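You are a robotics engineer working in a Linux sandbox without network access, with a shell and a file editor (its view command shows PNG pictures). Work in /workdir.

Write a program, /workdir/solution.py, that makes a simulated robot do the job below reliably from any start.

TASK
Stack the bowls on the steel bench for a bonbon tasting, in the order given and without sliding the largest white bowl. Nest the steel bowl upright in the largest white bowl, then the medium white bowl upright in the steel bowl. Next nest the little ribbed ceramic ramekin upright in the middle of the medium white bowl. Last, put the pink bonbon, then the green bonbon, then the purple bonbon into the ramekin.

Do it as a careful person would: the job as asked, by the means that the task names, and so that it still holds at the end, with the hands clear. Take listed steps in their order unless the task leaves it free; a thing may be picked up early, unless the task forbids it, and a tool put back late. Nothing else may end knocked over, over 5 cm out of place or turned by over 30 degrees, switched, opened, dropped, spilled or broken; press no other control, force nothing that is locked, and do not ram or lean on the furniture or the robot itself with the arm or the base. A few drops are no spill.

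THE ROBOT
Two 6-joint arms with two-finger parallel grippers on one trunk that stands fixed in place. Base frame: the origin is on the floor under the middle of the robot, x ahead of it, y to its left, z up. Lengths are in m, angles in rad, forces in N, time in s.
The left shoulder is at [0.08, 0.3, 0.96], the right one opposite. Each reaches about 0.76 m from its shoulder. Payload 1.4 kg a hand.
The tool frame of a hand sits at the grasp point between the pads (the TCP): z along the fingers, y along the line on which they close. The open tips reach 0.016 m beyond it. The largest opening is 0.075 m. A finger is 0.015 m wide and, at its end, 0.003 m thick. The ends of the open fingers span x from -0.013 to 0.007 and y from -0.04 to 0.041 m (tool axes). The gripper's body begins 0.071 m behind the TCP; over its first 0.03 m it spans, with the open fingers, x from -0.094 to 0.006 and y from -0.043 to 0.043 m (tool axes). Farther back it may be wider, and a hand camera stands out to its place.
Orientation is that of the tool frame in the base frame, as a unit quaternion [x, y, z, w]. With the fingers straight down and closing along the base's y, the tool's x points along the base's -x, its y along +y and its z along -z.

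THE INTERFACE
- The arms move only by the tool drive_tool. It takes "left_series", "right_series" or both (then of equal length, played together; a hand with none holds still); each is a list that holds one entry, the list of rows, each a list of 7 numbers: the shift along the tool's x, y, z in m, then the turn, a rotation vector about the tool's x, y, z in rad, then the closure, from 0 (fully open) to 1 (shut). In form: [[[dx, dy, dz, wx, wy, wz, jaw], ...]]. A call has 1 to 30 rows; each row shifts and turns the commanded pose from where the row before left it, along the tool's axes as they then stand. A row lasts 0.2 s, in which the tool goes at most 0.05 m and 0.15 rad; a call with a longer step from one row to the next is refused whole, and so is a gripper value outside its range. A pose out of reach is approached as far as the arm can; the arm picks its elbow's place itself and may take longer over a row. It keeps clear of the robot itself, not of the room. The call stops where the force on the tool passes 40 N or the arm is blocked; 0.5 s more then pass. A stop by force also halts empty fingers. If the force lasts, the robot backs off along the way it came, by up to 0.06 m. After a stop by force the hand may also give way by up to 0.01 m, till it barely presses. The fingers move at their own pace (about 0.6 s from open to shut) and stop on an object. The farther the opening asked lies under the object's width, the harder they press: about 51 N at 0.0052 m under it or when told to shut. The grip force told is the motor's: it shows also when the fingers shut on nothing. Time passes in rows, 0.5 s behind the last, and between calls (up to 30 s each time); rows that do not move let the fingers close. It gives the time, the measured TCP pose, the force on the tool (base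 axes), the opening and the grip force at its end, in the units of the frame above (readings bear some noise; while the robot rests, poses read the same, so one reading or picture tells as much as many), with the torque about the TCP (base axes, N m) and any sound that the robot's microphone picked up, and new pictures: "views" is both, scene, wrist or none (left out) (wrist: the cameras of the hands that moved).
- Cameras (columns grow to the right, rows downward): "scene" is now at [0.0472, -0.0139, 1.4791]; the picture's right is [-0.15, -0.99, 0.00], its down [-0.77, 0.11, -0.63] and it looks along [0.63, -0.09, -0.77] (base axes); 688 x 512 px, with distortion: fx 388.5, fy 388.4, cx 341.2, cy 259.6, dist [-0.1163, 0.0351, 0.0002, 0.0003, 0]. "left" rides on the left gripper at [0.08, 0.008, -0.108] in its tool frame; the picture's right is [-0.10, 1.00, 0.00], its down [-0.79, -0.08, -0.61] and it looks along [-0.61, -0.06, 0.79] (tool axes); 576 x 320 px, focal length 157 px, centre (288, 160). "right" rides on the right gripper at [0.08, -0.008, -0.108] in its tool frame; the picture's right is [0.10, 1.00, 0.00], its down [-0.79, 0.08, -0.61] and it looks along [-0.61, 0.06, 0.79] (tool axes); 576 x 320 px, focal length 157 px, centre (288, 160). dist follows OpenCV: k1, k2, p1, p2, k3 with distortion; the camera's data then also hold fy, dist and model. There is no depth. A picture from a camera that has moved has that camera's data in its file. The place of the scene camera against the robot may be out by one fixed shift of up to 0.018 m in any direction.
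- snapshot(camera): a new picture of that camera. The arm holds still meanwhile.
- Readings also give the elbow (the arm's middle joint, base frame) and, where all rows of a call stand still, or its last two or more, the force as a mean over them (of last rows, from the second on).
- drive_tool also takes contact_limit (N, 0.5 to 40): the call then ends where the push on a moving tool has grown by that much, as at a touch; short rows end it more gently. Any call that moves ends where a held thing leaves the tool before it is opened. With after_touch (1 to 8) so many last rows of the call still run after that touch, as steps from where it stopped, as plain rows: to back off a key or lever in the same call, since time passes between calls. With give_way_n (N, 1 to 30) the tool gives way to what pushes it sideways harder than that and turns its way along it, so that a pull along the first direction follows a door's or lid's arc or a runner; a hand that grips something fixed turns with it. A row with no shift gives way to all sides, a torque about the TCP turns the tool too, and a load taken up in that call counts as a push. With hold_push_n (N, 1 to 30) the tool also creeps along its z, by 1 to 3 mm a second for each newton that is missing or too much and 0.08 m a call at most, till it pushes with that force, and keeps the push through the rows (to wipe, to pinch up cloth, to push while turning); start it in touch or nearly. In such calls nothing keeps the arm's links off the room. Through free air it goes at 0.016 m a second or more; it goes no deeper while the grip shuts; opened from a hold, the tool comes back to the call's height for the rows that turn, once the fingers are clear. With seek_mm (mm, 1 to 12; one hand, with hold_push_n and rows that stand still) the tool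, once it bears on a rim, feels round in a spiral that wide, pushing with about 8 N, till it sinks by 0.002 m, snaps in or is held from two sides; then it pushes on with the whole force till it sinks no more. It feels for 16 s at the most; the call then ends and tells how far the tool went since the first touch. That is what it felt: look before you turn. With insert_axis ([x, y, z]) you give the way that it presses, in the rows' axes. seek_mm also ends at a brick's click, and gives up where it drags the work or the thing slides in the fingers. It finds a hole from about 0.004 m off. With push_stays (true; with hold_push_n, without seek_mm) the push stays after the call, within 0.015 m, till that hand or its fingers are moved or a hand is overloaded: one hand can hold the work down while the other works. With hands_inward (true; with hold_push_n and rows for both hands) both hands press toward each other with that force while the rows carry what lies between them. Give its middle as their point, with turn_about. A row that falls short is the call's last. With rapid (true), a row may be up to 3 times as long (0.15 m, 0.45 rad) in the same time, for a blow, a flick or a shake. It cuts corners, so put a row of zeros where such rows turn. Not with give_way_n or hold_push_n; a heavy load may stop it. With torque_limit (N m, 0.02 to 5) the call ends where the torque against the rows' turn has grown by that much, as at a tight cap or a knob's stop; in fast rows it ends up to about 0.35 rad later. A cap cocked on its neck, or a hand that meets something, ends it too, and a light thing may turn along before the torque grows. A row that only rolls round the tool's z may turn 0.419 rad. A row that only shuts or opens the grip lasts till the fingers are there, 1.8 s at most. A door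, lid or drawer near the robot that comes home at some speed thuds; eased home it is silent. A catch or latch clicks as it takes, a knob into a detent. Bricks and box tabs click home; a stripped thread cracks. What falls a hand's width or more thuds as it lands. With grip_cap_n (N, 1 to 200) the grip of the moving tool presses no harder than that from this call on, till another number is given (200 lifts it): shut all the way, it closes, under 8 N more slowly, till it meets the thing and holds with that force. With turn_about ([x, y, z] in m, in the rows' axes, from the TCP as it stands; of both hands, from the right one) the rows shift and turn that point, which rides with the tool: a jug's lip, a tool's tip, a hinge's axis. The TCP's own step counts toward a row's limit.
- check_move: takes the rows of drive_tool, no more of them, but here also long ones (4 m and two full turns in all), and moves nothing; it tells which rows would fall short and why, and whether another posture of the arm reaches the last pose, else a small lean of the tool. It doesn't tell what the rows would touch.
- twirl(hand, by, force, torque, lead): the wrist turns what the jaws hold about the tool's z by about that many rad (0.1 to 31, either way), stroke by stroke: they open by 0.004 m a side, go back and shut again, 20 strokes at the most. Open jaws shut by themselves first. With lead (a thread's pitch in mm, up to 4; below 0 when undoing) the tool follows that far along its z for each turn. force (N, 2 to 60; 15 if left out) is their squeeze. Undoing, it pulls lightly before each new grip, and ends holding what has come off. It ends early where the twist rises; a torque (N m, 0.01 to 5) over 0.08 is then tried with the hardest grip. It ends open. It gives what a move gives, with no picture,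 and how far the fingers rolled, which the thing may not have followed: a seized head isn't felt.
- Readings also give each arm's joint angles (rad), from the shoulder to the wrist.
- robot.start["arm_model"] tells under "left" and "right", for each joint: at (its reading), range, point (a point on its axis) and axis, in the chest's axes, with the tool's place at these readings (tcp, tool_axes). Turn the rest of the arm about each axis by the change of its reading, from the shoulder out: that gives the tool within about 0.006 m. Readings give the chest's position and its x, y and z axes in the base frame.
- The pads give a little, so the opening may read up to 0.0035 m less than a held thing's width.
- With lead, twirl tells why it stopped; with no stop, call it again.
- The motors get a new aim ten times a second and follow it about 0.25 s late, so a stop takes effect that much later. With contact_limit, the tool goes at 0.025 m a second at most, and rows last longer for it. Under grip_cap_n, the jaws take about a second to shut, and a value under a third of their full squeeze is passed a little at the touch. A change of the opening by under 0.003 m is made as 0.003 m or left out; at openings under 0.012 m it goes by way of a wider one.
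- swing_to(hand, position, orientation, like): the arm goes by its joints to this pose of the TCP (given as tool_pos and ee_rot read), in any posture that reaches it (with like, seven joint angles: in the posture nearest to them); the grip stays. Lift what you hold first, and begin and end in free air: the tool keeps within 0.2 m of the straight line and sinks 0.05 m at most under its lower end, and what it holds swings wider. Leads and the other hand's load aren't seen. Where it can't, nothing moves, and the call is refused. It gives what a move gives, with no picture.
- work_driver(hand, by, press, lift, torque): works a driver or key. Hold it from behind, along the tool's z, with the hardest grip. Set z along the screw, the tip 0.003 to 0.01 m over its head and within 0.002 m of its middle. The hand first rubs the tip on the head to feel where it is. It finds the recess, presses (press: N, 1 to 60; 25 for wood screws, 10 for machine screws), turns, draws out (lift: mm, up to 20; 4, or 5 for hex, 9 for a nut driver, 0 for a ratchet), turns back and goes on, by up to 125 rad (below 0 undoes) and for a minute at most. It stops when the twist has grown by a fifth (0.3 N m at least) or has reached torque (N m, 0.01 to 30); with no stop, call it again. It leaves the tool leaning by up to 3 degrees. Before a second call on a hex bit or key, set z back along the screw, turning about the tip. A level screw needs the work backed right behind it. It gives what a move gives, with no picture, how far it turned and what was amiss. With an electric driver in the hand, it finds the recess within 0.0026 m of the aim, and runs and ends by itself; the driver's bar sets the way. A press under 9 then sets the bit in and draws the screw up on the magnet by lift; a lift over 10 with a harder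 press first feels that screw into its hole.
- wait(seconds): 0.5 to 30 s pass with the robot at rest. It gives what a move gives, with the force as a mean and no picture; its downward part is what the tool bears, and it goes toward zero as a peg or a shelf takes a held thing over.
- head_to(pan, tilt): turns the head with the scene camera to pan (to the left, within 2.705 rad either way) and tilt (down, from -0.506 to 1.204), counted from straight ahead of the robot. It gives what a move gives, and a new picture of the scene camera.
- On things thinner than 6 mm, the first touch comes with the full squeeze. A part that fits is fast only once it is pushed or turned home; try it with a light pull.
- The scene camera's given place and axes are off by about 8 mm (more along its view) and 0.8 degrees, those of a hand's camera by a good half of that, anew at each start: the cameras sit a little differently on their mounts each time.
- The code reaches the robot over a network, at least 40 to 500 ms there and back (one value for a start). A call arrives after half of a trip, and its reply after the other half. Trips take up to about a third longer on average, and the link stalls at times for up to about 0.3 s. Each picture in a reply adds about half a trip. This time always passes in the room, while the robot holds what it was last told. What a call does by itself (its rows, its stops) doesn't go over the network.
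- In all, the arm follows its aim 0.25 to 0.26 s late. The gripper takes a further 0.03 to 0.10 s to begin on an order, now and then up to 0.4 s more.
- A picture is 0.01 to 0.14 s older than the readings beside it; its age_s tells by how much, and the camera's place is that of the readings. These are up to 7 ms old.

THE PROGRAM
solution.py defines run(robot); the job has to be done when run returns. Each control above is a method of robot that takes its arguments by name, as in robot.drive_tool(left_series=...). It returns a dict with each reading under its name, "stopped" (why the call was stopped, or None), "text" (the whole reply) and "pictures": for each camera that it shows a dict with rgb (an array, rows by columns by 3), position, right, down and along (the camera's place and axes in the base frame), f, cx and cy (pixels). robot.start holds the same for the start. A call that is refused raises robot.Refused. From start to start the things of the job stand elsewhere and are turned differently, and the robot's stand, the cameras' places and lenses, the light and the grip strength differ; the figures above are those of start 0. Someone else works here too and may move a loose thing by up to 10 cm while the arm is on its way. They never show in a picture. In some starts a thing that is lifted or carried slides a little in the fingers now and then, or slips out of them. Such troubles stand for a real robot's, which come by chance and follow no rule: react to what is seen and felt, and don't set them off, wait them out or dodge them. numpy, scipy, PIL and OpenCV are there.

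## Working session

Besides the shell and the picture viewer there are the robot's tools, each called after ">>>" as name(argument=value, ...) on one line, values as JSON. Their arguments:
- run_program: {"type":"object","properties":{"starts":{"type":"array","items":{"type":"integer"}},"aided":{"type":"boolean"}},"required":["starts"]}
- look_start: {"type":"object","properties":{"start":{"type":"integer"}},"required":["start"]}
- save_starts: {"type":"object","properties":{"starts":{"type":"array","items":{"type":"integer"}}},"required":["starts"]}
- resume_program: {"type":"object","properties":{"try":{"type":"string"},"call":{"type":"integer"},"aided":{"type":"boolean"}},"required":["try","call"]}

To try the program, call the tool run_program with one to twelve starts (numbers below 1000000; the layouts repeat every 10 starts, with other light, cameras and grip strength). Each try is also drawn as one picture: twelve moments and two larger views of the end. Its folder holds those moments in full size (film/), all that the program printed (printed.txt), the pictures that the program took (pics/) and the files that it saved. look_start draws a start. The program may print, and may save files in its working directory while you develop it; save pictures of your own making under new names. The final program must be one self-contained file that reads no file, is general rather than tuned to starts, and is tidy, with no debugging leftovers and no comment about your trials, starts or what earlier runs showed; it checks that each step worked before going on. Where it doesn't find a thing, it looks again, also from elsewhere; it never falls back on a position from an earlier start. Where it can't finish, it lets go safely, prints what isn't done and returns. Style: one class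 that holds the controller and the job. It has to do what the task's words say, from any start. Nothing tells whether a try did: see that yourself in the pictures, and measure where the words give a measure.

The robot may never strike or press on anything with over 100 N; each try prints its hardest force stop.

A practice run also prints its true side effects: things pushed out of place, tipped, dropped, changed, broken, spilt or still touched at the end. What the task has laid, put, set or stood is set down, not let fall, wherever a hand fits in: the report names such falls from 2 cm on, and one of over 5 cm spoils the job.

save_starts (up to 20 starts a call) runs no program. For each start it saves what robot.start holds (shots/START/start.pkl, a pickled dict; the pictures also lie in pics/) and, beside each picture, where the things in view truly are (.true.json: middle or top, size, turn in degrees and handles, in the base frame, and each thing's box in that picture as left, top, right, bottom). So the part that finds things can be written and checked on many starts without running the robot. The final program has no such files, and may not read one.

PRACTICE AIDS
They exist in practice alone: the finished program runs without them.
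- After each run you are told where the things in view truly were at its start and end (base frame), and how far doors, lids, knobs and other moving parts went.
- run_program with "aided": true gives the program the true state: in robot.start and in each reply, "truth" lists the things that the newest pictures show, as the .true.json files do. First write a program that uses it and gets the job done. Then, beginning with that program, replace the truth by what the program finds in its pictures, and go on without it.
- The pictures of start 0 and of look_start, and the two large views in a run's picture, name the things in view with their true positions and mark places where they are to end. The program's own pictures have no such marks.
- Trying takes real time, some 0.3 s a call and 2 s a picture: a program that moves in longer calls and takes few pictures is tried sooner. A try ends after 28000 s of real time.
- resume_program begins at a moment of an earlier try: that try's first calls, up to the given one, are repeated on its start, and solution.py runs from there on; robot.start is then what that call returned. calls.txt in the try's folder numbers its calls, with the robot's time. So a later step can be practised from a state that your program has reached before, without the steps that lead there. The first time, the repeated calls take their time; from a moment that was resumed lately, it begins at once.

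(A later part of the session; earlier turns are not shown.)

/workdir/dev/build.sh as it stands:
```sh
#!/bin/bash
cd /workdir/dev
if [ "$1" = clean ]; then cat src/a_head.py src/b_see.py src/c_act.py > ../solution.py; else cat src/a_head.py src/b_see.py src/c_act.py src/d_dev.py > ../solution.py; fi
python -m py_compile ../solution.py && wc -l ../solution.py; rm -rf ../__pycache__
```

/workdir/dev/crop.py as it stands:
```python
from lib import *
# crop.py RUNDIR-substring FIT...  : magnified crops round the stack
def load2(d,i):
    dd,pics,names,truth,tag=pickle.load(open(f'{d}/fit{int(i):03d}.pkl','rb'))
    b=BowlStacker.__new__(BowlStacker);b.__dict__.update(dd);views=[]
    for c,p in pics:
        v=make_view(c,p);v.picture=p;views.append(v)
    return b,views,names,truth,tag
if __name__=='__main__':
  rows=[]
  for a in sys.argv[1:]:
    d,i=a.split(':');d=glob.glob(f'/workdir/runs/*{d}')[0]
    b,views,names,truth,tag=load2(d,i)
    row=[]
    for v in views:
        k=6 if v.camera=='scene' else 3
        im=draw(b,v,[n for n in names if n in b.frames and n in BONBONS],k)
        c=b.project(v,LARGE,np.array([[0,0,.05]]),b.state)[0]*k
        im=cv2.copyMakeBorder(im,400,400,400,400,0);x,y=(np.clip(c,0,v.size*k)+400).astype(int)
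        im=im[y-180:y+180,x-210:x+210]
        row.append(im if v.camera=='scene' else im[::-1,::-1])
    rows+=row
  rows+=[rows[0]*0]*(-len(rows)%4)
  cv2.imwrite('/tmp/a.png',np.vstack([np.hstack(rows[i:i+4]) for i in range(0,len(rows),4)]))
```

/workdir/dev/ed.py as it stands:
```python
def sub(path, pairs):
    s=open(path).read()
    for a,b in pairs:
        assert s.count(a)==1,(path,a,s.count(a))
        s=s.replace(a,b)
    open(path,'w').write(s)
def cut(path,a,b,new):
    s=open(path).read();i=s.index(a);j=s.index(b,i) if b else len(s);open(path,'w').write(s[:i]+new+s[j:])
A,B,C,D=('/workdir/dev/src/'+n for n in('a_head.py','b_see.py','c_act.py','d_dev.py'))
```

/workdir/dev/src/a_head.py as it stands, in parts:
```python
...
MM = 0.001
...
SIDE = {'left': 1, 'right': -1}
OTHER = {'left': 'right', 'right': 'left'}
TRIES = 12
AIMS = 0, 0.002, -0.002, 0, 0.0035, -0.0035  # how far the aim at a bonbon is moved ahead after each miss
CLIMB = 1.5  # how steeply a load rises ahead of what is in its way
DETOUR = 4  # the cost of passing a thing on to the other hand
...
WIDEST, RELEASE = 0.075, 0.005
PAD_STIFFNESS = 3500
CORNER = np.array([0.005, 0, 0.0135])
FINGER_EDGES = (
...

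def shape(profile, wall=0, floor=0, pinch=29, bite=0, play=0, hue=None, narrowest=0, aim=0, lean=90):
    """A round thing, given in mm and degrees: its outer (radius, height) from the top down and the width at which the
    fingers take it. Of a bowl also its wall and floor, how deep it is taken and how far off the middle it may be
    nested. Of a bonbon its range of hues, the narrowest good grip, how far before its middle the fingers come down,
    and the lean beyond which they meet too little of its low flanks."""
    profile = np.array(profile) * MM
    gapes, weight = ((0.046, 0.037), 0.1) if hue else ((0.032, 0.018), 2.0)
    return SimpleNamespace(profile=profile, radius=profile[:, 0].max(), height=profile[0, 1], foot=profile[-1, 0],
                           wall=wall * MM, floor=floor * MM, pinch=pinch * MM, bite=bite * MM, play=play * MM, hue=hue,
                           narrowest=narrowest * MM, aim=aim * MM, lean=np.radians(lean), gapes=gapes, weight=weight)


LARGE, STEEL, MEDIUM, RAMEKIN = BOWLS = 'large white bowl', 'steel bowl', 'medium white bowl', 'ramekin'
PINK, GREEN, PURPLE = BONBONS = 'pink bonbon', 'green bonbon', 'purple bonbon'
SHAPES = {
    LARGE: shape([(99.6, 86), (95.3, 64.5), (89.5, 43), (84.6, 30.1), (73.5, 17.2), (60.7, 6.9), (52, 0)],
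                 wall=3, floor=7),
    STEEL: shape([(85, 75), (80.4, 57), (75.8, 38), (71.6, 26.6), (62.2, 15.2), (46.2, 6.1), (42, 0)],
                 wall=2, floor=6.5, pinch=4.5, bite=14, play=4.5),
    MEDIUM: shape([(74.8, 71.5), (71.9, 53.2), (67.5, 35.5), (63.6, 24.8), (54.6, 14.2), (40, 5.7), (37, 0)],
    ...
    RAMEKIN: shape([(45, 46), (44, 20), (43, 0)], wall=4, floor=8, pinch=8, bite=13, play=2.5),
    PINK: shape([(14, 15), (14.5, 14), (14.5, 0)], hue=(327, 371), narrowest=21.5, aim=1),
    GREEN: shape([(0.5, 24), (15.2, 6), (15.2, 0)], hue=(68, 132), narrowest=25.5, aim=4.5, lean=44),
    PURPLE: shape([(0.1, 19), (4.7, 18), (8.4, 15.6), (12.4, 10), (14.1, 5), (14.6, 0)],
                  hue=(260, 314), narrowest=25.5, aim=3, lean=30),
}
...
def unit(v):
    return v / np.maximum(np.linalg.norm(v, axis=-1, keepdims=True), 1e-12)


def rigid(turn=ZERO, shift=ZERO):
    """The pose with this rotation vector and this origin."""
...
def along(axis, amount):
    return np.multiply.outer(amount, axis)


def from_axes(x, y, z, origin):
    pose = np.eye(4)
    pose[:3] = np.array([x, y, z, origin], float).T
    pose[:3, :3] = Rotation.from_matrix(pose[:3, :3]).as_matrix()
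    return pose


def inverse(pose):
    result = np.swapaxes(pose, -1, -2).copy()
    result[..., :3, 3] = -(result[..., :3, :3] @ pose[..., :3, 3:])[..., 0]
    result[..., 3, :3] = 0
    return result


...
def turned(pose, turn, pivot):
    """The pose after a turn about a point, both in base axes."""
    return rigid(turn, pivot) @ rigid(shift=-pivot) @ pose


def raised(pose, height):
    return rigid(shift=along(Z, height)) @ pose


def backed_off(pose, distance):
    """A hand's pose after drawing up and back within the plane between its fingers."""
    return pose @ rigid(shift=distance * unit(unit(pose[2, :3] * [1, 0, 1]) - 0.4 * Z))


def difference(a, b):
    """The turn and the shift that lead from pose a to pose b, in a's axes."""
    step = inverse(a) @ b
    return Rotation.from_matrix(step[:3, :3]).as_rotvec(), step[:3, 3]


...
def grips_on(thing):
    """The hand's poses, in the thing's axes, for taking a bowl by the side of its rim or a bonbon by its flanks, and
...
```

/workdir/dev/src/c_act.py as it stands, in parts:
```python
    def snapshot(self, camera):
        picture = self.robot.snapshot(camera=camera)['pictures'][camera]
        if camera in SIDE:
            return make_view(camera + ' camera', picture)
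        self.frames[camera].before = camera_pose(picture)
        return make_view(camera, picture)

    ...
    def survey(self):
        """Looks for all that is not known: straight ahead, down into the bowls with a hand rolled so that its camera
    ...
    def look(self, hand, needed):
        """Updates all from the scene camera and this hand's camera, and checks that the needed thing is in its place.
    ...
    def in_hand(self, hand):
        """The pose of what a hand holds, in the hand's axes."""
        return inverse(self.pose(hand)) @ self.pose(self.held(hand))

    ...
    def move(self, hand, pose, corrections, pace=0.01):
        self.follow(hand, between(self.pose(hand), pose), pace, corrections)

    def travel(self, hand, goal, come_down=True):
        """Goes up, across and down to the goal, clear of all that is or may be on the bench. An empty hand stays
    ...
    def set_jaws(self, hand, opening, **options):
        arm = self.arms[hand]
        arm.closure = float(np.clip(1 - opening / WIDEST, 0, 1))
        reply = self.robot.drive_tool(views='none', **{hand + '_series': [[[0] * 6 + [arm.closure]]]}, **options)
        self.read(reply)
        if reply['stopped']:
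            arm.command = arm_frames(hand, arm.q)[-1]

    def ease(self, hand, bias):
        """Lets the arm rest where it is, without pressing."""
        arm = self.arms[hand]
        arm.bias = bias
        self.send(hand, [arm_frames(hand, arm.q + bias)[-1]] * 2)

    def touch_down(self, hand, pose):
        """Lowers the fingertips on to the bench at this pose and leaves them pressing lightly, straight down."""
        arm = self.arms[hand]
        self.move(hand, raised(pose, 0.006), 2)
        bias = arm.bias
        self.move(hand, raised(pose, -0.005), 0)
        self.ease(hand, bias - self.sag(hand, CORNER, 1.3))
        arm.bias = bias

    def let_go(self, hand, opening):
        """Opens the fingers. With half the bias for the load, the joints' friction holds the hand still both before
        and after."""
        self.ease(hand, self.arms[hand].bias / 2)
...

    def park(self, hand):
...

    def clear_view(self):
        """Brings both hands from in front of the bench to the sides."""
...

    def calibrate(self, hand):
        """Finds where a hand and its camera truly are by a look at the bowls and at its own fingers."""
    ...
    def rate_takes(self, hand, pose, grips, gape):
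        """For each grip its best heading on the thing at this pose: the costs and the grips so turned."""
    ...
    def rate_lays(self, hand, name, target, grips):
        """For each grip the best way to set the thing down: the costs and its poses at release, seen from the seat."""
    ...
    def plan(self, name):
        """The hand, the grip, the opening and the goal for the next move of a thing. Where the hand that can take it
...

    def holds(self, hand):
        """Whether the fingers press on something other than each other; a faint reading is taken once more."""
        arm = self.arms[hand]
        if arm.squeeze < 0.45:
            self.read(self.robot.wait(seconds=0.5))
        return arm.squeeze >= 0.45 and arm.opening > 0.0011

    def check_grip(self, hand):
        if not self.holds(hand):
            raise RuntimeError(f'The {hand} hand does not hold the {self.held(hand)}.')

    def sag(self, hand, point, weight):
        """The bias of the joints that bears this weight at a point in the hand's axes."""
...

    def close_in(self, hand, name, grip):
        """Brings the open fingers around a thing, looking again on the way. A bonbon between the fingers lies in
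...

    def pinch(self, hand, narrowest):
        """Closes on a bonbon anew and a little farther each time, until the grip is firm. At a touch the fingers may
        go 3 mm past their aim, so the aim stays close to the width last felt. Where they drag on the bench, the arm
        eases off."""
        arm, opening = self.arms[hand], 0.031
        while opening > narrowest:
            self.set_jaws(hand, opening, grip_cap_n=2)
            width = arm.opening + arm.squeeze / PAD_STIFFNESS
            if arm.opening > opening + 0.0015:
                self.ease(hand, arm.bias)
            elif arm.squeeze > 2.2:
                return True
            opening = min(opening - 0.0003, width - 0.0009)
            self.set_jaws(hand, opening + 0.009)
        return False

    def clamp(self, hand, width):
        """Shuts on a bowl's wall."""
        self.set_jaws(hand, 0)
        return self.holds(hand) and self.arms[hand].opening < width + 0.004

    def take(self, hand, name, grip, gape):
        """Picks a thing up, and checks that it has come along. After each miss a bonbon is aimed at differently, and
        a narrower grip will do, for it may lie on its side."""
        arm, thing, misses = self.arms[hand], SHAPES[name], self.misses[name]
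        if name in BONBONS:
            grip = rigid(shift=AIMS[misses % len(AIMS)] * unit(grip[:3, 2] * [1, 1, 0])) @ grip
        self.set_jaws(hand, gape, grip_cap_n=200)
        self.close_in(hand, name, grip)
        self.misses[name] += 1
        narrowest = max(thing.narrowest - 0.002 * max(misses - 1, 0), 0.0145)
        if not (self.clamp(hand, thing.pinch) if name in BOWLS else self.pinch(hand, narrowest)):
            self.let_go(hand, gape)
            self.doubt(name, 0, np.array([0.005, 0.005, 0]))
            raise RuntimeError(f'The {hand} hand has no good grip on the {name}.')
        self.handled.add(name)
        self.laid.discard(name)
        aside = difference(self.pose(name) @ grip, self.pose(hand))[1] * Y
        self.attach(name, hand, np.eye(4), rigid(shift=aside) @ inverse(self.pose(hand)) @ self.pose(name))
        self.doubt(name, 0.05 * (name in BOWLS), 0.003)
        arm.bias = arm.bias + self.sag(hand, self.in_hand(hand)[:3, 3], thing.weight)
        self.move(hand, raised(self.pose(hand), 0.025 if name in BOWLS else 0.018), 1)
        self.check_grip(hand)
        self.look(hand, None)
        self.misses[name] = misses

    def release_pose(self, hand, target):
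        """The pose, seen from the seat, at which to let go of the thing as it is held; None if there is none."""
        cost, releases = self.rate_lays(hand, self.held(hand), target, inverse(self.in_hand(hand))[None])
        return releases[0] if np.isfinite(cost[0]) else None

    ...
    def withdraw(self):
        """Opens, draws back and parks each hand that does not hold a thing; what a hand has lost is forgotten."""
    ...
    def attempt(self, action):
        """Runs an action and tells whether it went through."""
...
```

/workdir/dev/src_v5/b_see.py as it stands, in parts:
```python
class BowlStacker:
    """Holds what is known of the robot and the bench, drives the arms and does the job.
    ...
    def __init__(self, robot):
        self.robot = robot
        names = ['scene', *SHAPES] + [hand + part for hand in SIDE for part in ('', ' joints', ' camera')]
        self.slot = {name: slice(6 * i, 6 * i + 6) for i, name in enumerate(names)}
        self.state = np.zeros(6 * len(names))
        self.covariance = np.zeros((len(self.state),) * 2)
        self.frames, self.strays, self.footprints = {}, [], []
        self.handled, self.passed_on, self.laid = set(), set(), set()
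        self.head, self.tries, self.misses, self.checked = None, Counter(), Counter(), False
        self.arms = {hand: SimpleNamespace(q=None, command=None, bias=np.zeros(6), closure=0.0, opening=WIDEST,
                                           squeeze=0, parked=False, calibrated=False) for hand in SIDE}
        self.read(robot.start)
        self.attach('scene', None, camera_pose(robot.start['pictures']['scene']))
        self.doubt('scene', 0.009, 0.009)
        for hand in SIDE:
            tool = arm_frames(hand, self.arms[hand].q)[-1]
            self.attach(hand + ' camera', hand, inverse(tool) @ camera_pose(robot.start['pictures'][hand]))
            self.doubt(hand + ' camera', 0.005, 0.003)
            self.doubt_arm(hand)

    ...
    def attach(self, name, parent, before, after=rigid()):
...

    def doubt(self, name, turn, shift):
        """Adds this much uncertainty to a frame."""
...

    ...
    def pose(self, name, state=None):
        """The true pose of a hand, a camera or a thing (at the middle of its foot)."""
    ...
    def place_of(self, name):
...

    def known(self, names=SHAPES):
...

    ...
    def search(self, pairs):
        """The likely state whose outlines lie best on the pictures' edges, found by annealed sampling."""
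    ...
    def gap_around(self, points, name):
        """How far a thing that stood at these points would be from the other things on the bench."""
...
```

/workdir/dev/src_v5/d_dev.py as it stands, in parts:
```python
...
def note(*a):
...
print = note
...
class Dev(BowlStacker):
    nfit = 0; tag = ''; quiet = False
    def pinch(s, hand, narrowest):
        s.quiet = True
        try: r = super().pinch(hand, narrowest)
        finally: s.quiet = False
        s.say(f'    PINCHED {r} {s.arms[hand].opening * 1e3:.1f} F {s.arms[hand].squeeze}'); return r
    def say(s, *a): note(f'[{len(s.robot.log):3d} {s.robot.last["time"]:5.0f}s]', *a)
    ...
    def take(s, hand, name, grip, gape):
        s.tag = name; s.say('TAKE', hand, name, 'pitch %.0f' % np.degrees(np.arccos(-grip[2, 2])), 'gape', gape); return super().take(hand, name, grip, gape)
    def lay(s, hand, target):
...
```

```bash
cd /workdir/dev; python - <<'EOF'
from ed import *
sub(A,[
("AIMS = 0, 0.002, -0.002, 0, 0.0035, -0.0035  # how far the aim at a bonbon is moved ahead after each miss\n",
 "AIMS = 0, 0.002, -0.002, 0.004, -0.004  # how far ahead a bonbon is aimed at after misses that did not move it\n"),
("hue=None, narrowest=0, aim=0, lean=90):","hue=None, widths=(0, 0), aim=0, lean=90):"),
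("Of a bonbon its range of hues, the narrowest good grip, how far before its middle the fingers come down,\n    and the lean beyond which they meet too little of its low flanks.",
 "Of a bonbon its range of hues, the widths of a good grip, how far before its middle the fingers come down,\n    and the lean beyond which they meet too little of its low flanks."),
("narrowest=narrowest * MM, aim=aim * MM,","widths=np.array(widths) * MM, aim=aim * MM,"),
("lean=np.radians(lean), gapes=gapes, weight=weight)","lean=np.radians(lean), gapes=gapes,\n                           weight=weight)"),
("narrowest=21.5, aim=1)","widths=(21.5, 34), aim=2)"),
("narrowest=25.5, aim=4.5, lean=44)","widths=(25.5, 30.5), aim=3, lean=44)"),
("narrowest=25.5, aim=3, lean=30)","widths=(25.5, 30.5), aim=2.7, lean=30)"),
])
sub(B,[("self.head, self.tries, self.misses, self.checked = None, Counter(), Counter(), False",
        "self.head, self.tries, self.misses, self.checked = None, Counter(), {name: [] for name in SHAPES}, False")])
sub(C,[("self.move(hand, raised(pose, -0.005), 0)","self.move(hand, raised(pose, -0.008), 0)")])
cut(C,"    def pinch(self","    def clamp(self",'''    def pinch(self, hand, narrowest, widest):
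        """Closes on a bonbon anew and a little farther each time, until a light grip lasts. At a touch the fingers may
        go 3 mm past their aim, so the aim stays close to the width last felt. Where they drag on the bench, the arm
        eases off."""
        arm, opening = self.arms[hand], widest
        while opening > narrowest:
            self.set_jaws(hand, opening + 0.009, grip_cap_n=2)
            self.set_jaws(hand, opening)
            if arm.opening > opening + 0.0015:
                self.ease(hand, arm.bias)
            elif arm.squeeze > LIGHT_GRIP:
                self.read(self.robot.wait(seconds=1))
                if arm.squeeze > LIGHT_GRIP:
                    return True
            opening = min(opening - 0.0003, arm.opening + arm.squeeze / PAD_STIFFNESS - 0.0005)
        return False

''')
cut(C,"    def take(self","    def release_pose(self",'''    def aim_at(self, name):
        """How much farther ahead to take a bonbon after a miss: the fingers squeeze it out away from themselves."""
        if not self.misses[name]:
            return 0
        last = self.misses[name][-1]
        pushed = (self.place_of(name) - last.place) @ last.ahead
        if 0.0012 < abs(pushed) < 0.03:
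            return np.clip(last.aim + 0.002 * np.sign(pushed), -0.006, 0.006)
        return AIMS[len(self.misses[name]) % len(AIMS)]

    def take(self, hand, name, grip, gape):
        """Picks a thing up, and checks that it has come along. After several misses a narrower grip on a bonbon will
        do, for it may lie on its side."""
        arm, thing, misses = self.arms[hand], SHAPES[name], self.misses[name]
        this = SimpleNamespace(place=self.place_of(name), ahead=unit(grip[:3, 2] * [1, 1, 0]), aim=self.aim_at(name))
        if name in BONBONS:
            grip = rigid(shift=this.aim * this.ahead) @ grip
        widths = max(thing.widths[0] - 0.002 * max(len(misses) - 2, 0), 0.0145), thing.widths[1]
        self.set_jaws(hand, gape, grip_cap_n=200)
        self.close_in(hand, name, grip)
        misses.append(this)
        if not (self.clamp(hand, thing.pinch) if name in BOWLS else self.pinch(hand, *widths)):
            self.let_go(hand, gape)
            self.doubt(name, 0, np.array([0.008, 0.008, 0]))
            raise RuntimeError(f'The {hand} hand has no good grip on the {name}.')
        self.handled.add(name)
        self.laid.discard(name)
        aside = difference(self.pose(name) @ grip, self.pose(hand))[1] * Y
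        self.attach(name, hand, np.eye(4), rigid(shift=aside) @ inverse(self.pose(hand)) @ self.pose(name))
        self.doubt(name, 0.05 * (name in BOWLS), 0.003)
        arm.bias = arm.bias + self.sag(hand, self.in_hand(hand)[:3, 3], thing.weight)
        self.move(hand, raised(self.pose(hand), 0.025 if name in BOWLS else 0.018), 1)
        self.check_grip(hand)
        self.look(hand, None)
        misses.clear()

''')
sub(A,[("PAD_STIFFNESS = 3500\n","PAD_STIFFNESS, LIGHT_GRIP = 3500, 1.15\n")])
sub(D,[("def pinch(s, hand, narrowest):","def pinch(s, hand, *widths):"),("super().pinch(hand, narrowest)","super().pinch(hand, *widths)"),
 ("s.say('TAKE', hand, name, 'pitch %.0f' % np.degrees(np.arccos(-grip[2, 2])), 'gape', gape)","s.say('TAKE', hand, name, 'pitch %.0f' % np.degrees(np.arccos(-grip[2, 2])), 'gape', gape, 'aim %.1f' % (s.aim_at(name) * 1e3))")])
EOF
cat > src/x_exp10.py <<'EOF'

class Exp(Dev):
    def update(s, views, hands=()): return BowlStacker.update(s, views, hands)
    def fit(s, views, names):
        r = super().fit(views, [n for n in names if n not in BOWLS[1:] or not s.only])
        for n in s.known(names): r.setdefault(n, SimpleNamespace(cameras=set(), missed=False, gone=False, support=0, weight=0))
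        return r
    only = False; rec = None
    def read(s, reply):
        super().read(reply)
        if s.rec is not None and (s.arms[s.h].squeeze > 0.6 or reply['stopped']): s.rec.append(f'{(1 - s.arms[s.h].closure) * 75:.1f}>{s.arms[s.h].opening * 1e3:.1f}/{s.arms[s.h].squeeze:.1f}' + '!' * bool(reply['stopped']))
    def series(s, hand, name, count, pitch):
        arm = s.arms[hand]; s.tag = name; s.h = hand
        for p in np.radians(np.arange(pitch, 50, 3)):
            cos, sin = np.cos(p), np.sin(p); x, z = -sin * Z - cos * Y, -cos * Z + sin * Y
            g = from_axes(x, np.cross(z, x), z, 3 * MM * Z) @ rigid(shift=-CORNER)
            c, g = s.rate_takes(hand, s.pose(name), g[None], 0.046); g = g[0]
            if c[0] < 2.5: break
        if not c[0] < 5: return
        if not arm.calibrated: s.only = False; s.calibrate(hand); s.only = True
        s.park(OTHER[hand])
        s.set_jaws(hand, 0.046, grip_cap_n=2)
        s.travel(hand, backed_off(s.pose(name) @ g, 0.05)); s.look(hand, name)
        a = unit(g[:3, 2] * [1, 1, 0])
        for k in range(count):
            s.move(hand, backed_off(s.pose(name) @ g, 0.03), 1, 0.015); s.look(hand, None)
            if s.place_of(name)[0] < 0.508 or s.gap_around(s.place_of(name), name) < 0.012: break
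            t0 = np.array(s.robot.truth[name]['centre'])
            s.touch_down(hand, rigid(shift=a * s.rng.uniform(-.005, -.001)) @ s.pose(name) @ g)
            s.update([s.snapshot('scene'), s.snapshot(hand)])
            m = (s.place_of(hand) - (s.pose(name) @ g)[:3, 3]) * 1e3
            s.rec = []; n0 = len(s.robot.log); ok = s.pinch(hand, *((0.0245, 0.033) if name == PINK else (0.0255, 0.0302))); out = ' '.join(s.rec); s.rec = None; n = len(s.robot.log) - n0; F = ''
            if ok:
                p0 = s.pose(hand); up = raised(p0, 0.018); w = rigid(shift=0.006 * Z) @ turned(up, s.rng.normal(size=3) * [.08, .08, .2], up[:3, 3])
                for goal, pace in (up, 0.01), (rigid(shift=-0.01 * a) @ raised(w, 0.07), 0.025), (w, 0.025), (raised(up, 0.07), 0.025), (up, 0.025):
                    try: s.move(hand, goal, 0, pace)
                    except RuntimeError: F += ' STOP'
                    F += f' {arm.squeeze:.1f}'
                    if arm.squeeze < 0.3: break
                else:
                    s.read(s.robot.wait(seconds=20)); F += f' {arm.squeeze:.1f}'
                    s.snapshot(hand); F += f' z{s.robot.truth[name]["centre"][2] * 1e3:.0f}t{s.robot.truth[name]["tilt"]}'
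                    s.attempt(lambda: s.move(hand, raised(p0, 0.002), 1))
            s.let_go(hand, 0.04); s.set_jaws(hand, 0.046); s.snapshot(hand); t1 = np.array(s.robot.truth[name]['centre'])
            note('TRY', name[:3], hand[0], f'{np.degrees(p):.0f}', f'{m @ a:.1f} {m[2]:.1f} {int(ok)} d{(t1 - t0) @ a * 1e3:.0f} n{n} :', out, '|', F)
            s.doubt(name, 0, np.array([0.004, 0.004, 0]))
            if s.robot.truth[name]['tilt'] > 20: break
        s.set_jaws(hand, 0.046); s.move(hand, backed_off(s.pose(hand), 0.05), 0, 0.02); s.doubt(name, 0, np.array([0.006, 0.006, 0]))
    def work(s):
        s.rng = np.random.default_rng(int(s.robot.start['pictures']['scene']['rgb'].sum()))
        s.clear_view(); s.survey()
        for hand, name, pitch, n in ('left', PURPLE, 32, 5), ('left', GREEN, 41, 5), ('right', PINK, 46, 4):
            try:
                s.only = True
                if name not in s.frames: s.withdraw(); s.only = False; s.survey(); s.only = True
                if name not in s.frames: continue
                s.series(hand, name, n, pitch)
            except (RuntimeError, s.robot.Refused) as e:
                note('ERR', e); s.rec = None; s.attempt(lambda: s.set_jaws(hand, 0.044)); s.attempt(s.withdraw)
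        s.withdraw()
Dev = Exp
EOF
cat src/a_head.py src/b_see.py src/c_act.py src/d_dev.py src/x_exp10.py > ../solution.py; python -m py_compile ../solution.py; rm -rf ../__pycache__; grep -n "misses\|narrowest" src/[abc]*.py | cut -c1-140
```

```text
src/a_head.py:24:AIMS = 0, 0.002, -0.002, 0.004, -0.004  # how far ahead a bonbon is aimed at after misses that did not move it
src/b_see.py:17:        self.head, self.tries, self.misses, self.checked = None, Counter(), {name: [] for name in SHAPES}, False
src/c_act.py:369:    def pinch(self, hand, narrowest, widest):
src/c_act.py:374:        while opening > narrowest:
src/c_act.py:393:        if not self.misses[name]:
src/c_act.py:395:        last = self.misses[name][-1]
src/c_act.py:399:        return AIMS[len(self.misses[name]) % len(AIMS)]
src/c_act.py:402:        """Picks a thing up, and checks that it has come along. After several misses a narrower grip on a bonbon will
src/c_act.py:404:        arm, thing, misses = self.arms[hand], SHAPES[name], self.misses[name]
src/c_act.py:408:        widths = max(thing.widths[0] - 0.002 * max(len(misses) - 2, 0), 0.0145), thing.widths[1]
src/c_act.py:411:        misses.append(this)
src/c_act.py:425:        misses.clear()
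```

>>> run_program(starts=[11,13,14,18,26,27], aided=true)

```text
start 11: the program ran to its end; ended at 751 s after 511 calls; force stops 0; side effects: none; picture: runs/033_start11/film.png
truly, at the start (base frame, m): mixing bowl middle [0.711, -0.399, 0.938], turned -163.0 degrees; mixing bowl middle [0.69, -0.06, 0.943], turned 0.0 degrees; weighing bowl middle [0.746, 0.182, 0.935], turned 87.0 degrees; ramekin middle [0.657, 0.369, 0.923], turned -126.0 degrees; heart bonbon middle [0.59, -0.182, 0.907], turned 0.0 degrees; pointed bonbon middle [0.566, 0.141, 0.912], turned -48.0 degrees; domed bonbon middle [0.627, 0.132, 0.909], turned 29.0 degrees; round bonbon middle [0.65, 0.48, 0.91], turned 0.0 degrees
truly, at the end (base frame, m): mixing bowl middle [0.711, -0.399, 0.938], turned -163.0 degrees; mixing bowl middle [0.69, -0.06, 0.943], turned 0.0 degrees; weighing bowl middle [0.746, 0.182, 0.935], turned 87.0 degrees; ramekin middle [0.657, 0.369, 0.923], turned -126.0 degrees; heart bonbon middle [0.591, -0.185, 0.907], turned 2.0 degrees; pointed bonbon middle [0.56, 0.14, 0.912], turned -48.0 degrees; domed bonbon middle [0.635, 0.131, 0.909], turned 31.0 degrees; round bonbon middle [0.65, 0.48, 0.91], turned 0.0 degrees

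start 13: the program ran to its end; ended at 786 s after 518 calls; force stops 0; side effects: none; picture: runs/033_start13/film.png
truly, at the start (base frame, m): mixing bowl middle [0.675, -0.392, 0.938], turned 83.0 degrees; mixing bowl middle [0.584, -0.062, 0.943], turned 102.0 degrees; weighing bowl middle [0.64, 0.16, 0.935], turned 0.0 degrees; ramekin middle [0.587, 0.397, 0.923], turned -20.0 degrees; heart bonbon middle [0.601, -0.262, 0.907], turned 163.0 degrees; pointed bonbon middle [0.599, 0.286, 0.912], turned 10.0 degrees; domed bonbon middle [0.518, 0.139, 0.909], turned 81.0 degrees; round bonbon middle [0.6, 0.48, 0.91], turned 0.0 degrees; domed bonbon middle [0.829, 0.385, 0.913], turned -100.0 degrees
truly, at the end (base frame, m): mixing bowl middle [0.675, -0.392, 0.938], turned 83.0 degrees; mixing bowl middle [0.584, -0.062, 0.943], turned 102.0 degrees; weighing bowl middle [0.64, 0.16, 0.935], turned 0.0 degrees; ramekin middle [0.587, 0.397, 0.923], turned -20.0 degrees; heart bonbon middle [0.604, -0.258, 0.907], turned 177.0 degrees; pointed bonbon middle [0.596, 0.272, 0.912], turned 11.0 degrees; domed bonbon middle [0.512, 0.135, 0.909], turned 82.0 degrees; round bonbon middle [0.6, 0.48, 0.91], turned 0.0 degrees

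start 14: the program ran to its end; ended at 1003 s after 517 calls; force stops 0; side effects: none; picture: runs/033_start14/film.png
truly, at the start (base frame, m): mixing bowl middle [0.625, -0.5, 0.938], turned 163.0 degrees; mixing bowl middle [0.64, -0.16, 0.943], turned 0.0 degrees; weighing bowl middle [0.668, 0.123, 0.935], turned 118.0 degrees; ramekin middle [0.7, 0.347, 0.923], turned -85.0 degrees; heart bonbon middle [0.521, -0.322, 0.907], turned 30.0 degrees; pointed bonbon middle [0.526, 0.072, 0.912], turned 126.0 degrees; domed bonbon middle [0.616, -0.02, 0.909], turned 172.0 degrees; domed bonbon middle [0.829, 0.285, 0.913], turned -100.0 degrees; domed bonbon middle [0.828, 0.347, 0.913], turned -105.0 degrees; domed bonbon middle [0.826, 0.411, 0.913], turned -92.0 degrees
truly, at the end (base frame, m): mixing bowl middle [0.625, -0.5, 0.938], turned 163.0 degrees; mixing bowl middle [0.64, -0.16, 0.943], turned 0.0 degrees; weighing bowl middle [0.668, 0.123, 0.935], turned 118.0 degrees; ramekin middle [0.7, 0.347, 0.923], turned -85.0 degrees; heart bonbon middle [0.521, -0.322, 0.907], turned 39.0 degrees; pointed bonbon middle [0.521, 0.072, 0.912], turned 128.0 degrees; domed bonbon middle [0.617, -0.02, 0.909], turned 172.0 degrees; round bonbon middle [0.6, 0.38, 0.91], turned 0.0 degrees

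start 18: the program ran to its end; ended at 559 s after 308 calls; force stops 0; side effects: none; picture: runs/033_start18/film.png
truly, at the start (base frame, m): mixing bowl middle [0.722, -0.327, 0.938], turned -11.0 degrees; mixing bowl middle [0.647, -0.088, 0.943], turned 173.0 degrees; weighing bowl middle [0.713, 0.152, 0.935], turned -87.0 degrees; ramekin middle [0.682, 0.343, 0.923], turned 148.0 degrees; heart bonbon middle [0.562, -0.251, 0.907], turned -98.0 degrees; pointed bonbon middle [0.568, 0.348, 0.912], turned -4.0 degrees; domed bonbon middle [0.598, 0.166, 0.909], turned -124.0 degrees; round bonbon middle [0.65, 0.48, 0.91], turned 0.0 degrees
truly, at the end (base frame, m): mixing bowl middle [0.722, -0.327, 0.938], turned -11.0 degrees; mixing bowl middle [0.647, -0.088, 0.943], turned 173.0 degrees; weighing bowl middle [0.713, 0.152, 0.935], turned -87.0 degrees; ramekin middle [0.682, 0.343, 0.923], turned 148.0 degrees; heart bonbon middle [0.562, -0.247, 0.907], turned -103.0 degrees; pointed bonbon middle [0.561, 0.343, 0.912], turned -8.0 degrees; domed bonbon middle [0.63, 0.225, 0.909], turned -131.0 degrees; round bonbon middle [0.65, 0.48, 0.91], turned 0.0 degrees

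start 26: the program ran to its end; ended at 60 s after 33 calls; force stops 0; side effects: none; picture: runs/033_start26/film.png
truly, at the start (base frame, m): mixing bowl middle [0.677, -0.273, 0.938], turned -109.0 degrees; mixing bowl middle [0.64, -0.01, 0.943], turned 0.0 degrees; weighing bowl middle [0.67, 0.207, 0.935], turned 66.0 degrees; ramekin middle [0.61, 0.399, 0.923], turned 179.0 degrees; heart bonbon middle [0.633, -0.135, 0.907], turned 0.0 degrees; pointed bonbon middle [0.513, 0.17, 0.912], turned 179.0 degrees; domed bonbon middle [0.525, 0.124, 0.909], turned -177.0 degrees; round bonbon middle [0.6, 0.53, 0.91], turned 0.0 degrees; open gift box middle [0.84, 0.28, 0.916], turned -90.0 degrees
truly, at the end (base frame, m): mixing bowl middle [0.677, -0.273, 0.938], turned -109.0 degrees; mixing bowl middle [0.64, -0.01, 0.943], turned 0.0 degrees; weighing bowl middle [0.67, 0.207, 0.935], turned 66.0 degrees; ramekin middle [0.61, 0.399, 0.923], turned 179.0 degrees; heart bonbon middle [0.633, -0.135, 0.907], turned 0.0 degrees; pointed bonbon middle [0.513, 0.17, 0.912], turned 179.0 degrees; domed bonbon middle [0.525, 0.124, 0.909], turned -177.0 degrees; round bonbon middle [0.6, 0.53, 0.91], turned 0.0 degrees

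start 27: the program ran to its end; ended at 813 s after 476 calls; force stops 0; side effects: none; picture: runs/033_start27/film.png
truly, at the start (base frame, m): mixing bowl middle [0.707, -0.208, 0.938], turned -89.0 degrees; mixing bowl middle [0.69, -0.01, 0.943], turned 0.0 degrees; weighing bowl middle [0.722, 0.205, 0.935], turned -177.0 degrees; ramekin middle [0.74, 0.437, 0.923], turned -65.0 degrees; heart bonbon middle [0.575, -0.195, 0.907], turned 100.0 degrees; pointed bonbon middle [0.588, 0.367, 0.912], turned 32.0 degrees; domed bonbon middle [0.565, 0.123, 0.909], turned -16.0 degrees; round bonbon middle [0.65, 0.53, 0.91], turned 0.0 degrees
truly, at the end (base frame, m): mixing bowl middle [0.707, -0.208, 0.938], turned -89.0 degrees; mixing bowl middle [0.69, -0.01, 0.943], turned 0.0 degrees; weighing bowl middle [0.722, 0.205, 0.935], turned -177.0 degrees; ramekin middle [0.74, 0.437, 0.923], turned -65.0 degrees; heart bonbon middle [0.569, -0.194, 0.907], turned 108.0 degrees; pointed bonbon middle [0.578, 0.365, 0.912], turned 20.0 degrees; domed bonbon middle [0.564, 0.118, 0.909], turned -20.0 degrees; round bonbon middle [0.65, 0.53, 0.91], turned 0.0 degrees
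```

```bash
cd /workdir/runs; for d in 033_start*; do echo $d; grep -h "^TRY\|^ERR\|Trace" $d/dev.txt | cut -c5-190; done
```

```text
033_start11
pur l 32 -0.9 -1.4 1 d2 n12 : 29.4>28.1/1.2 29.4>28.1/1.0 27.9>27.4/1.1 26.9>27.6/1.7 26.9>27.7/1.8 |  2.0 1.7 1.7 1.5 1.7 1.8 z927t1
pur l 32 -4.1 -1.9 0 d2 n14 :  | 
pur l 32 -3.2 -2.2 1 d3 n7 : 27.9>26.6/0.8 26.3>26.0/1.7 26.3>26.0/1.2 |  1.5 1.4 1.8 1.1 1.6 1.1 z927t1
pur l 32 -3.0 -2.1 0 d1 n16 : 26.3>26.0/1.0 25.8>25.2/1.1 | 
pur l 32 -3.8 -1.9 1 d-0 n9 : 27.3>27.1/1.8 27.3>27.1/1.2 |  0.1
gre l 41 -3.5 -1.9 1 d3 n11 : 28.5>27.2/1.1 27.0>26.4/1.3 27.0>26.4/1.8 |  1.6 1.4 1.8 1.4 1.9 1.4 z926t0
gre l 41 -2.0 -1.9 1 d-3 n8 : 39.2>37.7/1.9 30.2>37.6/1.4 28.9>27.7/2.3 28.9>27.7/2.3 |  2.0 1.9 1.8 1.9 1.8 2.1 z927t1
gre l 41 -4.3 -1.6 1 d0 n7 : 29.1>28.8/1.5 29.1>28.7/1.8 |  1.5 1.7 1.5 1.8 1.8 1.2 z932t1
gre l 41 -2.9 -1.6 1 d-0 n10 : 30.2>30.7/0.7 28.9>28.6/1.2 28.9>28.4/0.9 28.2>28.6/1.3 28.2>28.6/1.6 |  0.9 1.5 1.0 1.5 1.6 0.7 z926t0
gre l 41 -3.5 -1.5 1 d-1 n9 : 28.6>27.7/2.9 28.6>27.7/2.9 |  2.7 2.8 3.2 3.0 3.0 2.7 z928t0
pin r 46 -1.6 1.7 1 d0 n19 : 28.1>28.0/0.8 27.7>28.1/1.0 27.4>27.4/2.0 27.4>27.4/1.8 |  2.1 1.8 2.0 2.3 1.7 2.0 z926t0
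pin r 46 -1.5 2.2 1 d-2 n21 : 31.9>32.4/0.7 28.5>28.0/0.7 27.7>27.8/1.0 27.4>27.1/2.3 27.4>27.0/2.6 |  1.8 2.1 2.1 1.5 2.2 2.6 z928t0
pin r 46 -0.9 3.0 1 d1 n17 : 27.5>27.4/2.2 27.5>27.4/1.9 |  1.7 1.4 1.3 2.0 1.6 1.3 z927t0
pin r 46 -4.4 3.4 1 d-1 n23 : 26.9>26.9/1.3 26.9>26.9/1.8 |  1.7 1.7 1.9 1.4 1.7 1.5 z929t0
033_start13
pur l 32 -3.2 0.9 1 d-0 n10 : 39.2>39.0/1.2 30.2>36.5/2.5 30.2>29.3/0.8 29.0>28.3/0.7 27.7>27.0/2.6 27.7>27.0/3.4 |  3.3 2.7 3.2 3.2 3.4 2.8 z922t0
pur l 32 -2.4 0.4 1 d-1 n10 : 39.2>38.2/5.5 30.2>38.0/4.1 28.2>27.8/0.8 27.5>27.0/2.3 27.5>27.0/2.5 |  2.5 2.1 2.2 3.4 2.2 2.6 z924t0
pur l 32 -3.7 -0.1 1 d-2 n7 : 27.5>27.5/1.6 27.5>27.2/1.3 |  1.2 1.1 1.3 1.3 0.8 1.5 z926t1
pur l 32 -0.7 -0.7 1 d3 n7 : 27.6>27.5/1.9 27.6>27.5/1.8 |  2.1 1.4 1.7 1.3 1.4 2.0 z931t1
pur l 32 -3.7 -1.6 0 d2 n8 :  | 
gre l 41 -2.8 -1.2 1 d1 n9 : 29.4>29.7/1.0 29.1>29.0/2.1! 29.1>29.0/1.3 |  1.5 2.3 1.9 2.0 1.6 1.6 z931t0
gre l 41 -3.1 -2.3 1 d1 n3 : 30.2>28.5/1.4 30.2>28.5/1.3 |  0.5 0.4 1.5 1.4 1.3 0.6 z928t1
gre l 41 -4.1 -1.2 0 d3 n18 : 27.7>27.2/0.9 27.0>27.5/1.1 25.7>25.5/0.9 | 
gre l 41 -2.4 -1.5 1 d-0 n16 : 28.4>28.5/1.5 28.4>28.5/0.7 28.1>28.0/2.4 28.1>28.0/1.8 |  1.8 1.6 1.2 1.6 1.6 1.9 z929t0
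gre l 41 -0.2 -2.1 1 d2 n9 : 29.9>29.3/1.0 29.1>29.5/1.1 28.8>28.8/1.7 28.8>28.8/1.4 |  2.0 1.7 1.7 2.0 1.7 1.8 z931t0
pin r 46 -0.3 1.4 1 d1 n23 : 28.7>28.5/0.9 28.0>28.0/2.5 28.0>28.0/1.8 |  2.2 2.3 2.0 1.8 2.2 2.2 z926t1
pin r 46 -1.3 -0.4 1 d1 n13 : 28.4>28.5/1.5! 28.4>28.3/1.8 |  2.1 1.5 1.3 1.5 1.4 1.5 z926t0
pin r 46 -2.0 -0.9 1 d1 n23 : 28.0>28.0/0.8 27.7>26.7/7.1 27.7>26.2/5.3 |  5.1 5.3 5.2 5.7 5.5 4.5 z921t0
pin r 46 -1.1 -1.0 1 d2 n25 : 27.4>27.5/0.8 27.1>26.2/7.0 27.1>26.0/6.0 |  5.9 6.0 6.0 6.4 6.4 6.2 z928t0
033_start14
pur l 47 -3.0 0.1 1 d2 n12 : 28.1>28.1/1.5 28.1>27.8/1.1 27.6>26.2/12.1 27.6>26.5/5.7 |  STOP 5.3 5.9 5.5 5.0 5.2 5.5 z932t1
pur l 47 -0.5 0.4 1 d2 n15 : 27.7>26.0/5.2! 27.7>26.0/5.4 |  5.5 4.7 6.0 5.4 5.1 5.2 z925t1
pur l 47 -0.3 0.6 1 d-0 n5 : 27.8>26.9/3.3 27.8>26.9/3.4 |  3.6 3.8 4.0 3.5 3.7 3.6 z933t1
pur l 47 -1.5 0.5 1 d-1 n5 : 27.9>27.8/1.7 27.9>27.8/1.3 |  1.4 1.8 1.6 1.4 1.5 1.2 z926t1
pur l 47 1.0 0.7 1 d-1 n13 : 28.1>27.8/1.5 28.1>27.8/1.3 |  0.8 1.4 1.1 1.6 1.9 1.5 z931t2
gre l 41 -5.3 -0.1 1 d1 n11 : 27.8>26.7/6.8 27.8>26.2/6.1 |  6.1 5.3 5.7 5.9 5.5 5.9 z932t1
gre l 41 -3.1 0.5 1 d-1 n5 : 28.1>28.1/1.3 28.1>28.1/1.6 |  0.9 1.5 1.0 1.1 1.5 1.4 z929t1
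gre l 41 -2.8 1.0 1 d0 n7 : 30.2>28.3/0.9 27.8>26.9/3.5 27.8>26.9/3.8 |  3.3 3.2 3.3 3.9 3.3 3.6 z931t0
gre l 41 -2.2 0.9 1 d-2 n13 : 28.2>28.3/1.0 27.9>26.5/4.6 27.9>26.5/4.5 |  4.8 4.9 5.4 5.4 5.4 5.2 z934t1
gre l 41 -2.3 0.6 1 d0 n11 : 27.6>27.6/1.8 27.6>27.6/1.8 |  1.7 2.4 2.0 2.5 1.5 2.2 z929t0
pin r 46 -1.0 1.2 1 d1 n14 : 29.4>29.0/1.2 29.4>29.0/1.1 28.8>29.2/0.8 28.5>28.3/2.4 28.5>28.3/2.4 |  2.1 2.3 2.3 2.6 2.4 1.8 z925t1
pin r 46 -2.8 1.4 1 d-1 n16 : 29.4>29.0/1.4 29.4>29.0/0.8 28.7>28.3/1.8 28.7>28.3/2.0 |  2.0 2.5 2.3 1.6 1.7 1.8 z923t1
pin r 46 -2.1 1.6 1 d-1 n15 : 28.8>28.5/1.0 28.0>28.3/2.1 28.0>28.3/2.3 |  2.5 2.1 2.4 2.4 2.6 2.5 z926t0
pin r 46 -2.6 1.5 1 d1 n19 : 28.8>29.2/0.9 28.5>28.3/1.5 28.5>28.3/1.8 |  1.7 1.4 1.8 1.7 1.6 2.0 z925t1
033_start18
The purple bonbon is not seen where it was expected.
gre l 41 -3.8 -2.5 1 d1 n6 : 39.2>42.6/3.1 30.2>42.3/1.4 28.6>28.5/1.9 28.6>28.5/1.5 |  1.7 1.3 1.6 2.2 1.7 1.6 z920t1
gre l 41 -3.6 -2.8 1 d1 n9 : 39.2>42.9/3.6 30.2>42.6/2.0 30.2>39.0/3.1 38.9>39.0/2.6 29.9>38.7/1.4 29.9>28.8/0.8 28.5>28.2/2.3 28.5>28.2/2.4 |  2.2 2.6 2.4 2.4 2.3 2.0 z925t1
gre l 41 -4.1 -2.3 1 d-1 n8 : 30.2>34.5/1.9 28.9>27.9/1.7 28.9>27.6/1.8 |  1.5 2.1 2.1 1.2 1.7 1.9 z928t1
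gre l 41 -3.4 -2.4 1 d-1 n6 : 30.2>33.9/2.0 29.3>28.5/2.9 29.3>28.5/3.6 |  3.5 3.6 3.6 3.9 3.0 4.0 z928t0
gre l 41 -2.6 -2.7 1 d-0 n6 : 39.2>37.5/0.7 30.2>32.7/4.5 30.2>28.5/3.5 29.0>29.1/3.2 29.0>28.8/1.9 |  1.4 1.9 2.2 2.2 2.3 1.8 z932t0
pin r 46 -3.8 1.8 1 d0 n3 : 33.0>32.1/5.2 33.0>31.8/3.7 |  0.1
pin r 46 -1.0 1.6 1 d3 n13 : 28.9>28.8/1.4 28.9>28.8/1.6 |  1.8 1.6 1.6 2.3 1.8 2.1 z927t0
pin r 46 -2.3 0.6 1 d-0 n7 : 30.4>30.0/1.0 29.8>29.4/1.9 29.8>29.4/2.1 |  1.3 1.2 1.2 1.2 1.1 1.3 z924t1
pin r 46 -0.7 0.5 1 d0 n18 : 33.0>36.6/3.0 32.1>32.7/1.3 32.1>32.7/1.0 31.8>31.8/0.7 31.5>31.8/0.7 30.9>33.3/1.9 30.9>33.3/2.0 30.6>31.2/4.7 30.6>30.9/3.2 |  0.2
033_start26
033_start27
pur l 32 -2.9 -1.4 1 d4 n12 : 30.2>33.2/2.0 30.2>29.1/2.1 28.9>26.7/0.7! 26.1>24.8/1.3 26.1>24.8/1.4 |  0.0
pur l 32 -3.7 -1.2 1 d-1 n3 : 30.2>31.3/2.4 30.2>31.3/1.8 |  0.0
pur l 32 -1.0 -0.3 1 d-1 n12 : 39.2>39.1/0.9 30.2>32.5/2.0 26.8>25.7/2.2 26.8>25.7/2.1 |  0.0
pur l 32 -3.7 -0.0 1 d1 n3 : 30.2>29.1/2.6 30.2>28.8/2.4 |  2.3 2.0 2.0 1.7 1.9 1.6 z928t1
pur l 32 -6.3 0.3 1 d-0 n3 : 30.2>30.7/3.5 30.2>30.4/2.7 |  0.1
gre l 41 -1.3 -0.4 1 d-0 n3 : 39.2>37.2/0.7 30.2>28.5/1.7 30.2>28.5/1.2 |  1.3 1.1 0.9 0.6 0.8 1.2 z931t0
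gre l 41 -4.8 -0.2 1 d-0 n11 : 29.0>28.8/0.7 28.2>28.2/2.0! 28.2>28.2/2.3 |  1.9 1.9 2.0 1.3 2.0 2.2 z931t0
gre l 41 -3.6 0.1 1 d-2 n7 : 30.2>28.5/0.7 28.2>28.8/1.1 27.9>27.9/2.2 27.9>27.9/2.1 |  STOP 2.0 1.8 2.2 2.5 2.2 2.9 z932t0
gre l 41 -2.9 0.4 0 d-2 n12 : 25.9>25.4/0.7 | 
gre l 41 -4.7 1.0 1 d-3 n17 : 29.4>30.1/0.8 28.7>28.2/0.9 27.7>27.3/0.8 26.7>26.7/2.5 26.7>26.7/2.1 |  0.1
pin r 46 -1.9 3.8 1 d1 n20 : 28.0>27.0/1.5 28.0>27.0/0.9 26.8>27.3/1.2 26.8>27.3/1.3 |  1.3 0.7 0.6 1.0 0.8 1.1 z924t0
pin r 46 -5.3 4.9 1 d-1 n21 : 26.2>26.0/1.5 26.2>26.0/1.5 |  1.4 1.3 2.0 1.2 1.6 0.8 z924t1
pin r 46 -3.8 4.7 1 d-1 n15 : 27.7>27.6/2.2 27.7>27.6/1.6 |  1.5 2.2 2.1 1.8 1.5 1.5 z918t1
pin r 46 -5.6 4.4 1 d0 n24 : 27.4>27.0/1.2 27.4>27.0/0.9 26.5>26.4/2.2 26.5>26.4/2.7 |  2.3 1.6 2.5 2.2 1.9 2.8 z919t1
```

```bash
cd /workdir/dev; python - <<'EOF'
from ed import *
sub(A,[
("hue=None, widths=(0, 0), aim=0, lean=90):","hue=None, narrowest=0, aim=0, lean=90):"),
("the widths of a good grip,","the narrowest good grip,"),
("widths=np.array(widths) * MM, aim=aim * MM,","narrowest=narrowest * MM, aim=aim * MM,"),
("gapes=gapes,\n                           weight=weight)","gapes=gapes, weight=weight)"),
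("widths=(21.5, 34), aim=2)","narrowest=21.5, aim=2)"),
("widths=(25.5, 30.5), aim=3, lean=44)","narrowest=25.5, aim=3, lean=44)"),
("widths=(25.5, 30.5), aim=2.7, lean=30)","narrowest=25.5, aim=2.3, lean=30)"),
])
sub(C,[("self.move(hand, raised(pose, -0.008), 0)","self.move(hand, raised(pose, -0.005), 0)"),
("        widths = max(thing.widths[0] - 0.002 * max(len(misses) - 2, 0), 0.0145), thing.widths[1]\n","        narrowest = max(thing.narrowest - 0.002 * max(len(misses) - 2, 0), 0.0145)\n"),
("self.pinch(hand, *widths)","self.pinch(hand, narrowest)")])
cut(C,"    def pinch(self","    def clamp(self",'''    def pinch(self, hand, narrowest):
        """Closes on a bonbon anew and a little farther each time, until a light grip lasts. At a touch the fingers may
        go 3 mm past their aim, so the aim stays close to the width last felt. Drag on the bench feels like a grip,
        but goes once the arm eases off."""
        arm, opening = self.arms[hand], 0.0315
        while opening > narrowest:
            self.set_jaws(hand, opening + 0.009, grip_cap_n=2)
            self.set_jaws(hand, opening)
            if arm.squeeze > LIGHT_GRIP or arm.opening > opening + 0.001:
                self.ease(hand, arm.bias)
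                self.read(self.robot.wait(seconds=1))
                if arm.squeeze > LIGHT_GRIP and arm.opening < opening + 0.001:
                    return True
            opening = min(opening - 0.0003, arm.opening + arm.squeeze / PAD_STIFFNESS - 0.0005)
        return False

''')
cut(C,"    def holds(self","    def check_grip(self",'''    def holds(self, hand):
        """Whether the fingers press on something other than each other; a faint reading is taken again."""
        arm = self.arms[hand]
        for _ in range(4):
            if arm.squeeze >= 0.4:
                return arm.opening > 0.0011
            self.read(self.robot.wait(seconds=0.5))
        return False

''')
EOF
cat > ho.py <<'EOF'
from crop import *
import re
# ho.py RUN: for each first take of a bonbon, the direct way with each hand
for d in sorted(glob.glob(f'/workdir/runs/{int(sys.argv[1]):03d}_start*')):
    fit=0;seen=set()
    for l in open(d+'/dev.txt'):
        if m:=re.search(r'fit(\d+)',l): fit=int(m[1])
        if (m:=re.search(r'TAKE (\S+) ((?:gre|pur|pin)\S+ bonbon)',l)) and m[2] not in seen and m[2]!=PINK:
            seen.add(m[2]);name=m[2];b,views,names,truth,tag=load2(d,fit)
            if name not in b.frames: continue
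            grips,lean=grips_on(SHAPES[name]);out=''
            for hand in SIDE:
                c,rel=b.rate_lays(hand,name,RAMEKIN,grips);t=b.rate_takes(hand,b.pose(name),grips,.046)[0];i=(c+t+lean).argmin()
                if np.isfinite((c+t)[i]): out+=f' | {hand[0]} p{24+4*i} take {t[i]:.1f} lean {lean[i]:.1f} lay {c[i]:.1f} h{rel[i][2,3]*1e3:.0f} t{np.degrees(np.arccos(min(rel[i][2,2],1))):.0f}'
            p=b.plan(name);print(d[-2:],name[:3],out,'=>',p[0][0],'direct' if isinstance(p[3],str) else 'BENCH')
EOF
./build.sh; python ho.py 29
```

```text
1482 ../solution.py
10 gre  | l p44 take 0.2 lean 0.0 lay 5.5 h8 t7 => l direct
10 pur  | l p32 take 0.3 lean 0.2 lay 11.1 h21 t14 | r p44 take 1.1 lean 7.4 lay 7.0 h14 t10 => l direct
11 gre  | l p44 take 0.2 lean 0.0 lay 34.5 h33 t28 => l BENCH
11 pur  | l p36 take 0.7 lean 1.4 lay 35.3 h35 t28 => l BENCH
12 gre  | l p40 take 0.2 lean 0.0 lay 28.4 h29 t14 | r p48 take 1.7 lean 0.6 lay 10.3 h16 t7 => r direct
12 pur  | l p32 take 0.3 lean 0.2 lay 23.9 h29 t21 | r p36 take 0.9 lean 1.4 lay 15.4 h24 t7 => r direct
13 gre  | l p40 take 0.3 lean 0.0 lay 5.6 h7 t14 => l direct
13 pur  | l p28 take 0.4 lean 0.0 lay 16.5 h25 t21 | r p40 take 1.9 lean 3.8 lay 5.9 h14 t10 => r direct
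14 gre  | r p44 take 0.7 lean 0.0 lay 7.6 h15 t7 => r direct
14 pur  | r p48 take 2.9 lean 12.2 lay 9.1 h17 t10 => r direct
15 gre  | l p48 take 0.2 lean 0.6 lay 35.7 h33 t14 => l BENCH
15 pur  | l p28 take 0.3 lean 0.0 lay 32.7 h33 t35 | r p48 take 1.0 lean 12.2 lay 9.8 h21 t0 => l BENCH
16 gre  | l p48 take 0.2 lean 0.6 lay 5.6 h11 t7 | r p48 take 0.9 lean 0.6 lay 10.7 h16 t7 => l direct
16 pur  | l p28 take 0.3 lean 0.0 lay 18.1 h26 t21 | r p40 take 1.2 lean 3.8 lay 15.1 h25 t7 => l direct
17 gre  | l p48 take 0.2 lean 0.6 lay 24.1 h29 t21 => l direct
17 pur  | l p32 take 0.5 lean 0.2 lay 29.5 h32 t28 | r p48 take 1.1 lean 12.2 lay 17.3 h26 t7 => l direct
18 gre  | l p48 take 0.2 lean 0.6 lay 31.7 h31 t14 => l BENCH
18 pur  | l p32 take 0.5 lean 0.2 lay 29.2 h32 t28 => l BENCH
19 gre  | l p48 take 0.3 lean 0.6 lay 27.8 h30 t21 => l BENCH
19 pur  | l p40 take 0.2 lean 3.8 lay 32.0 h34 t21 | r p48 take 1.0 lean 12.2 lay 8.3 h18 t10 => l BENCH
```

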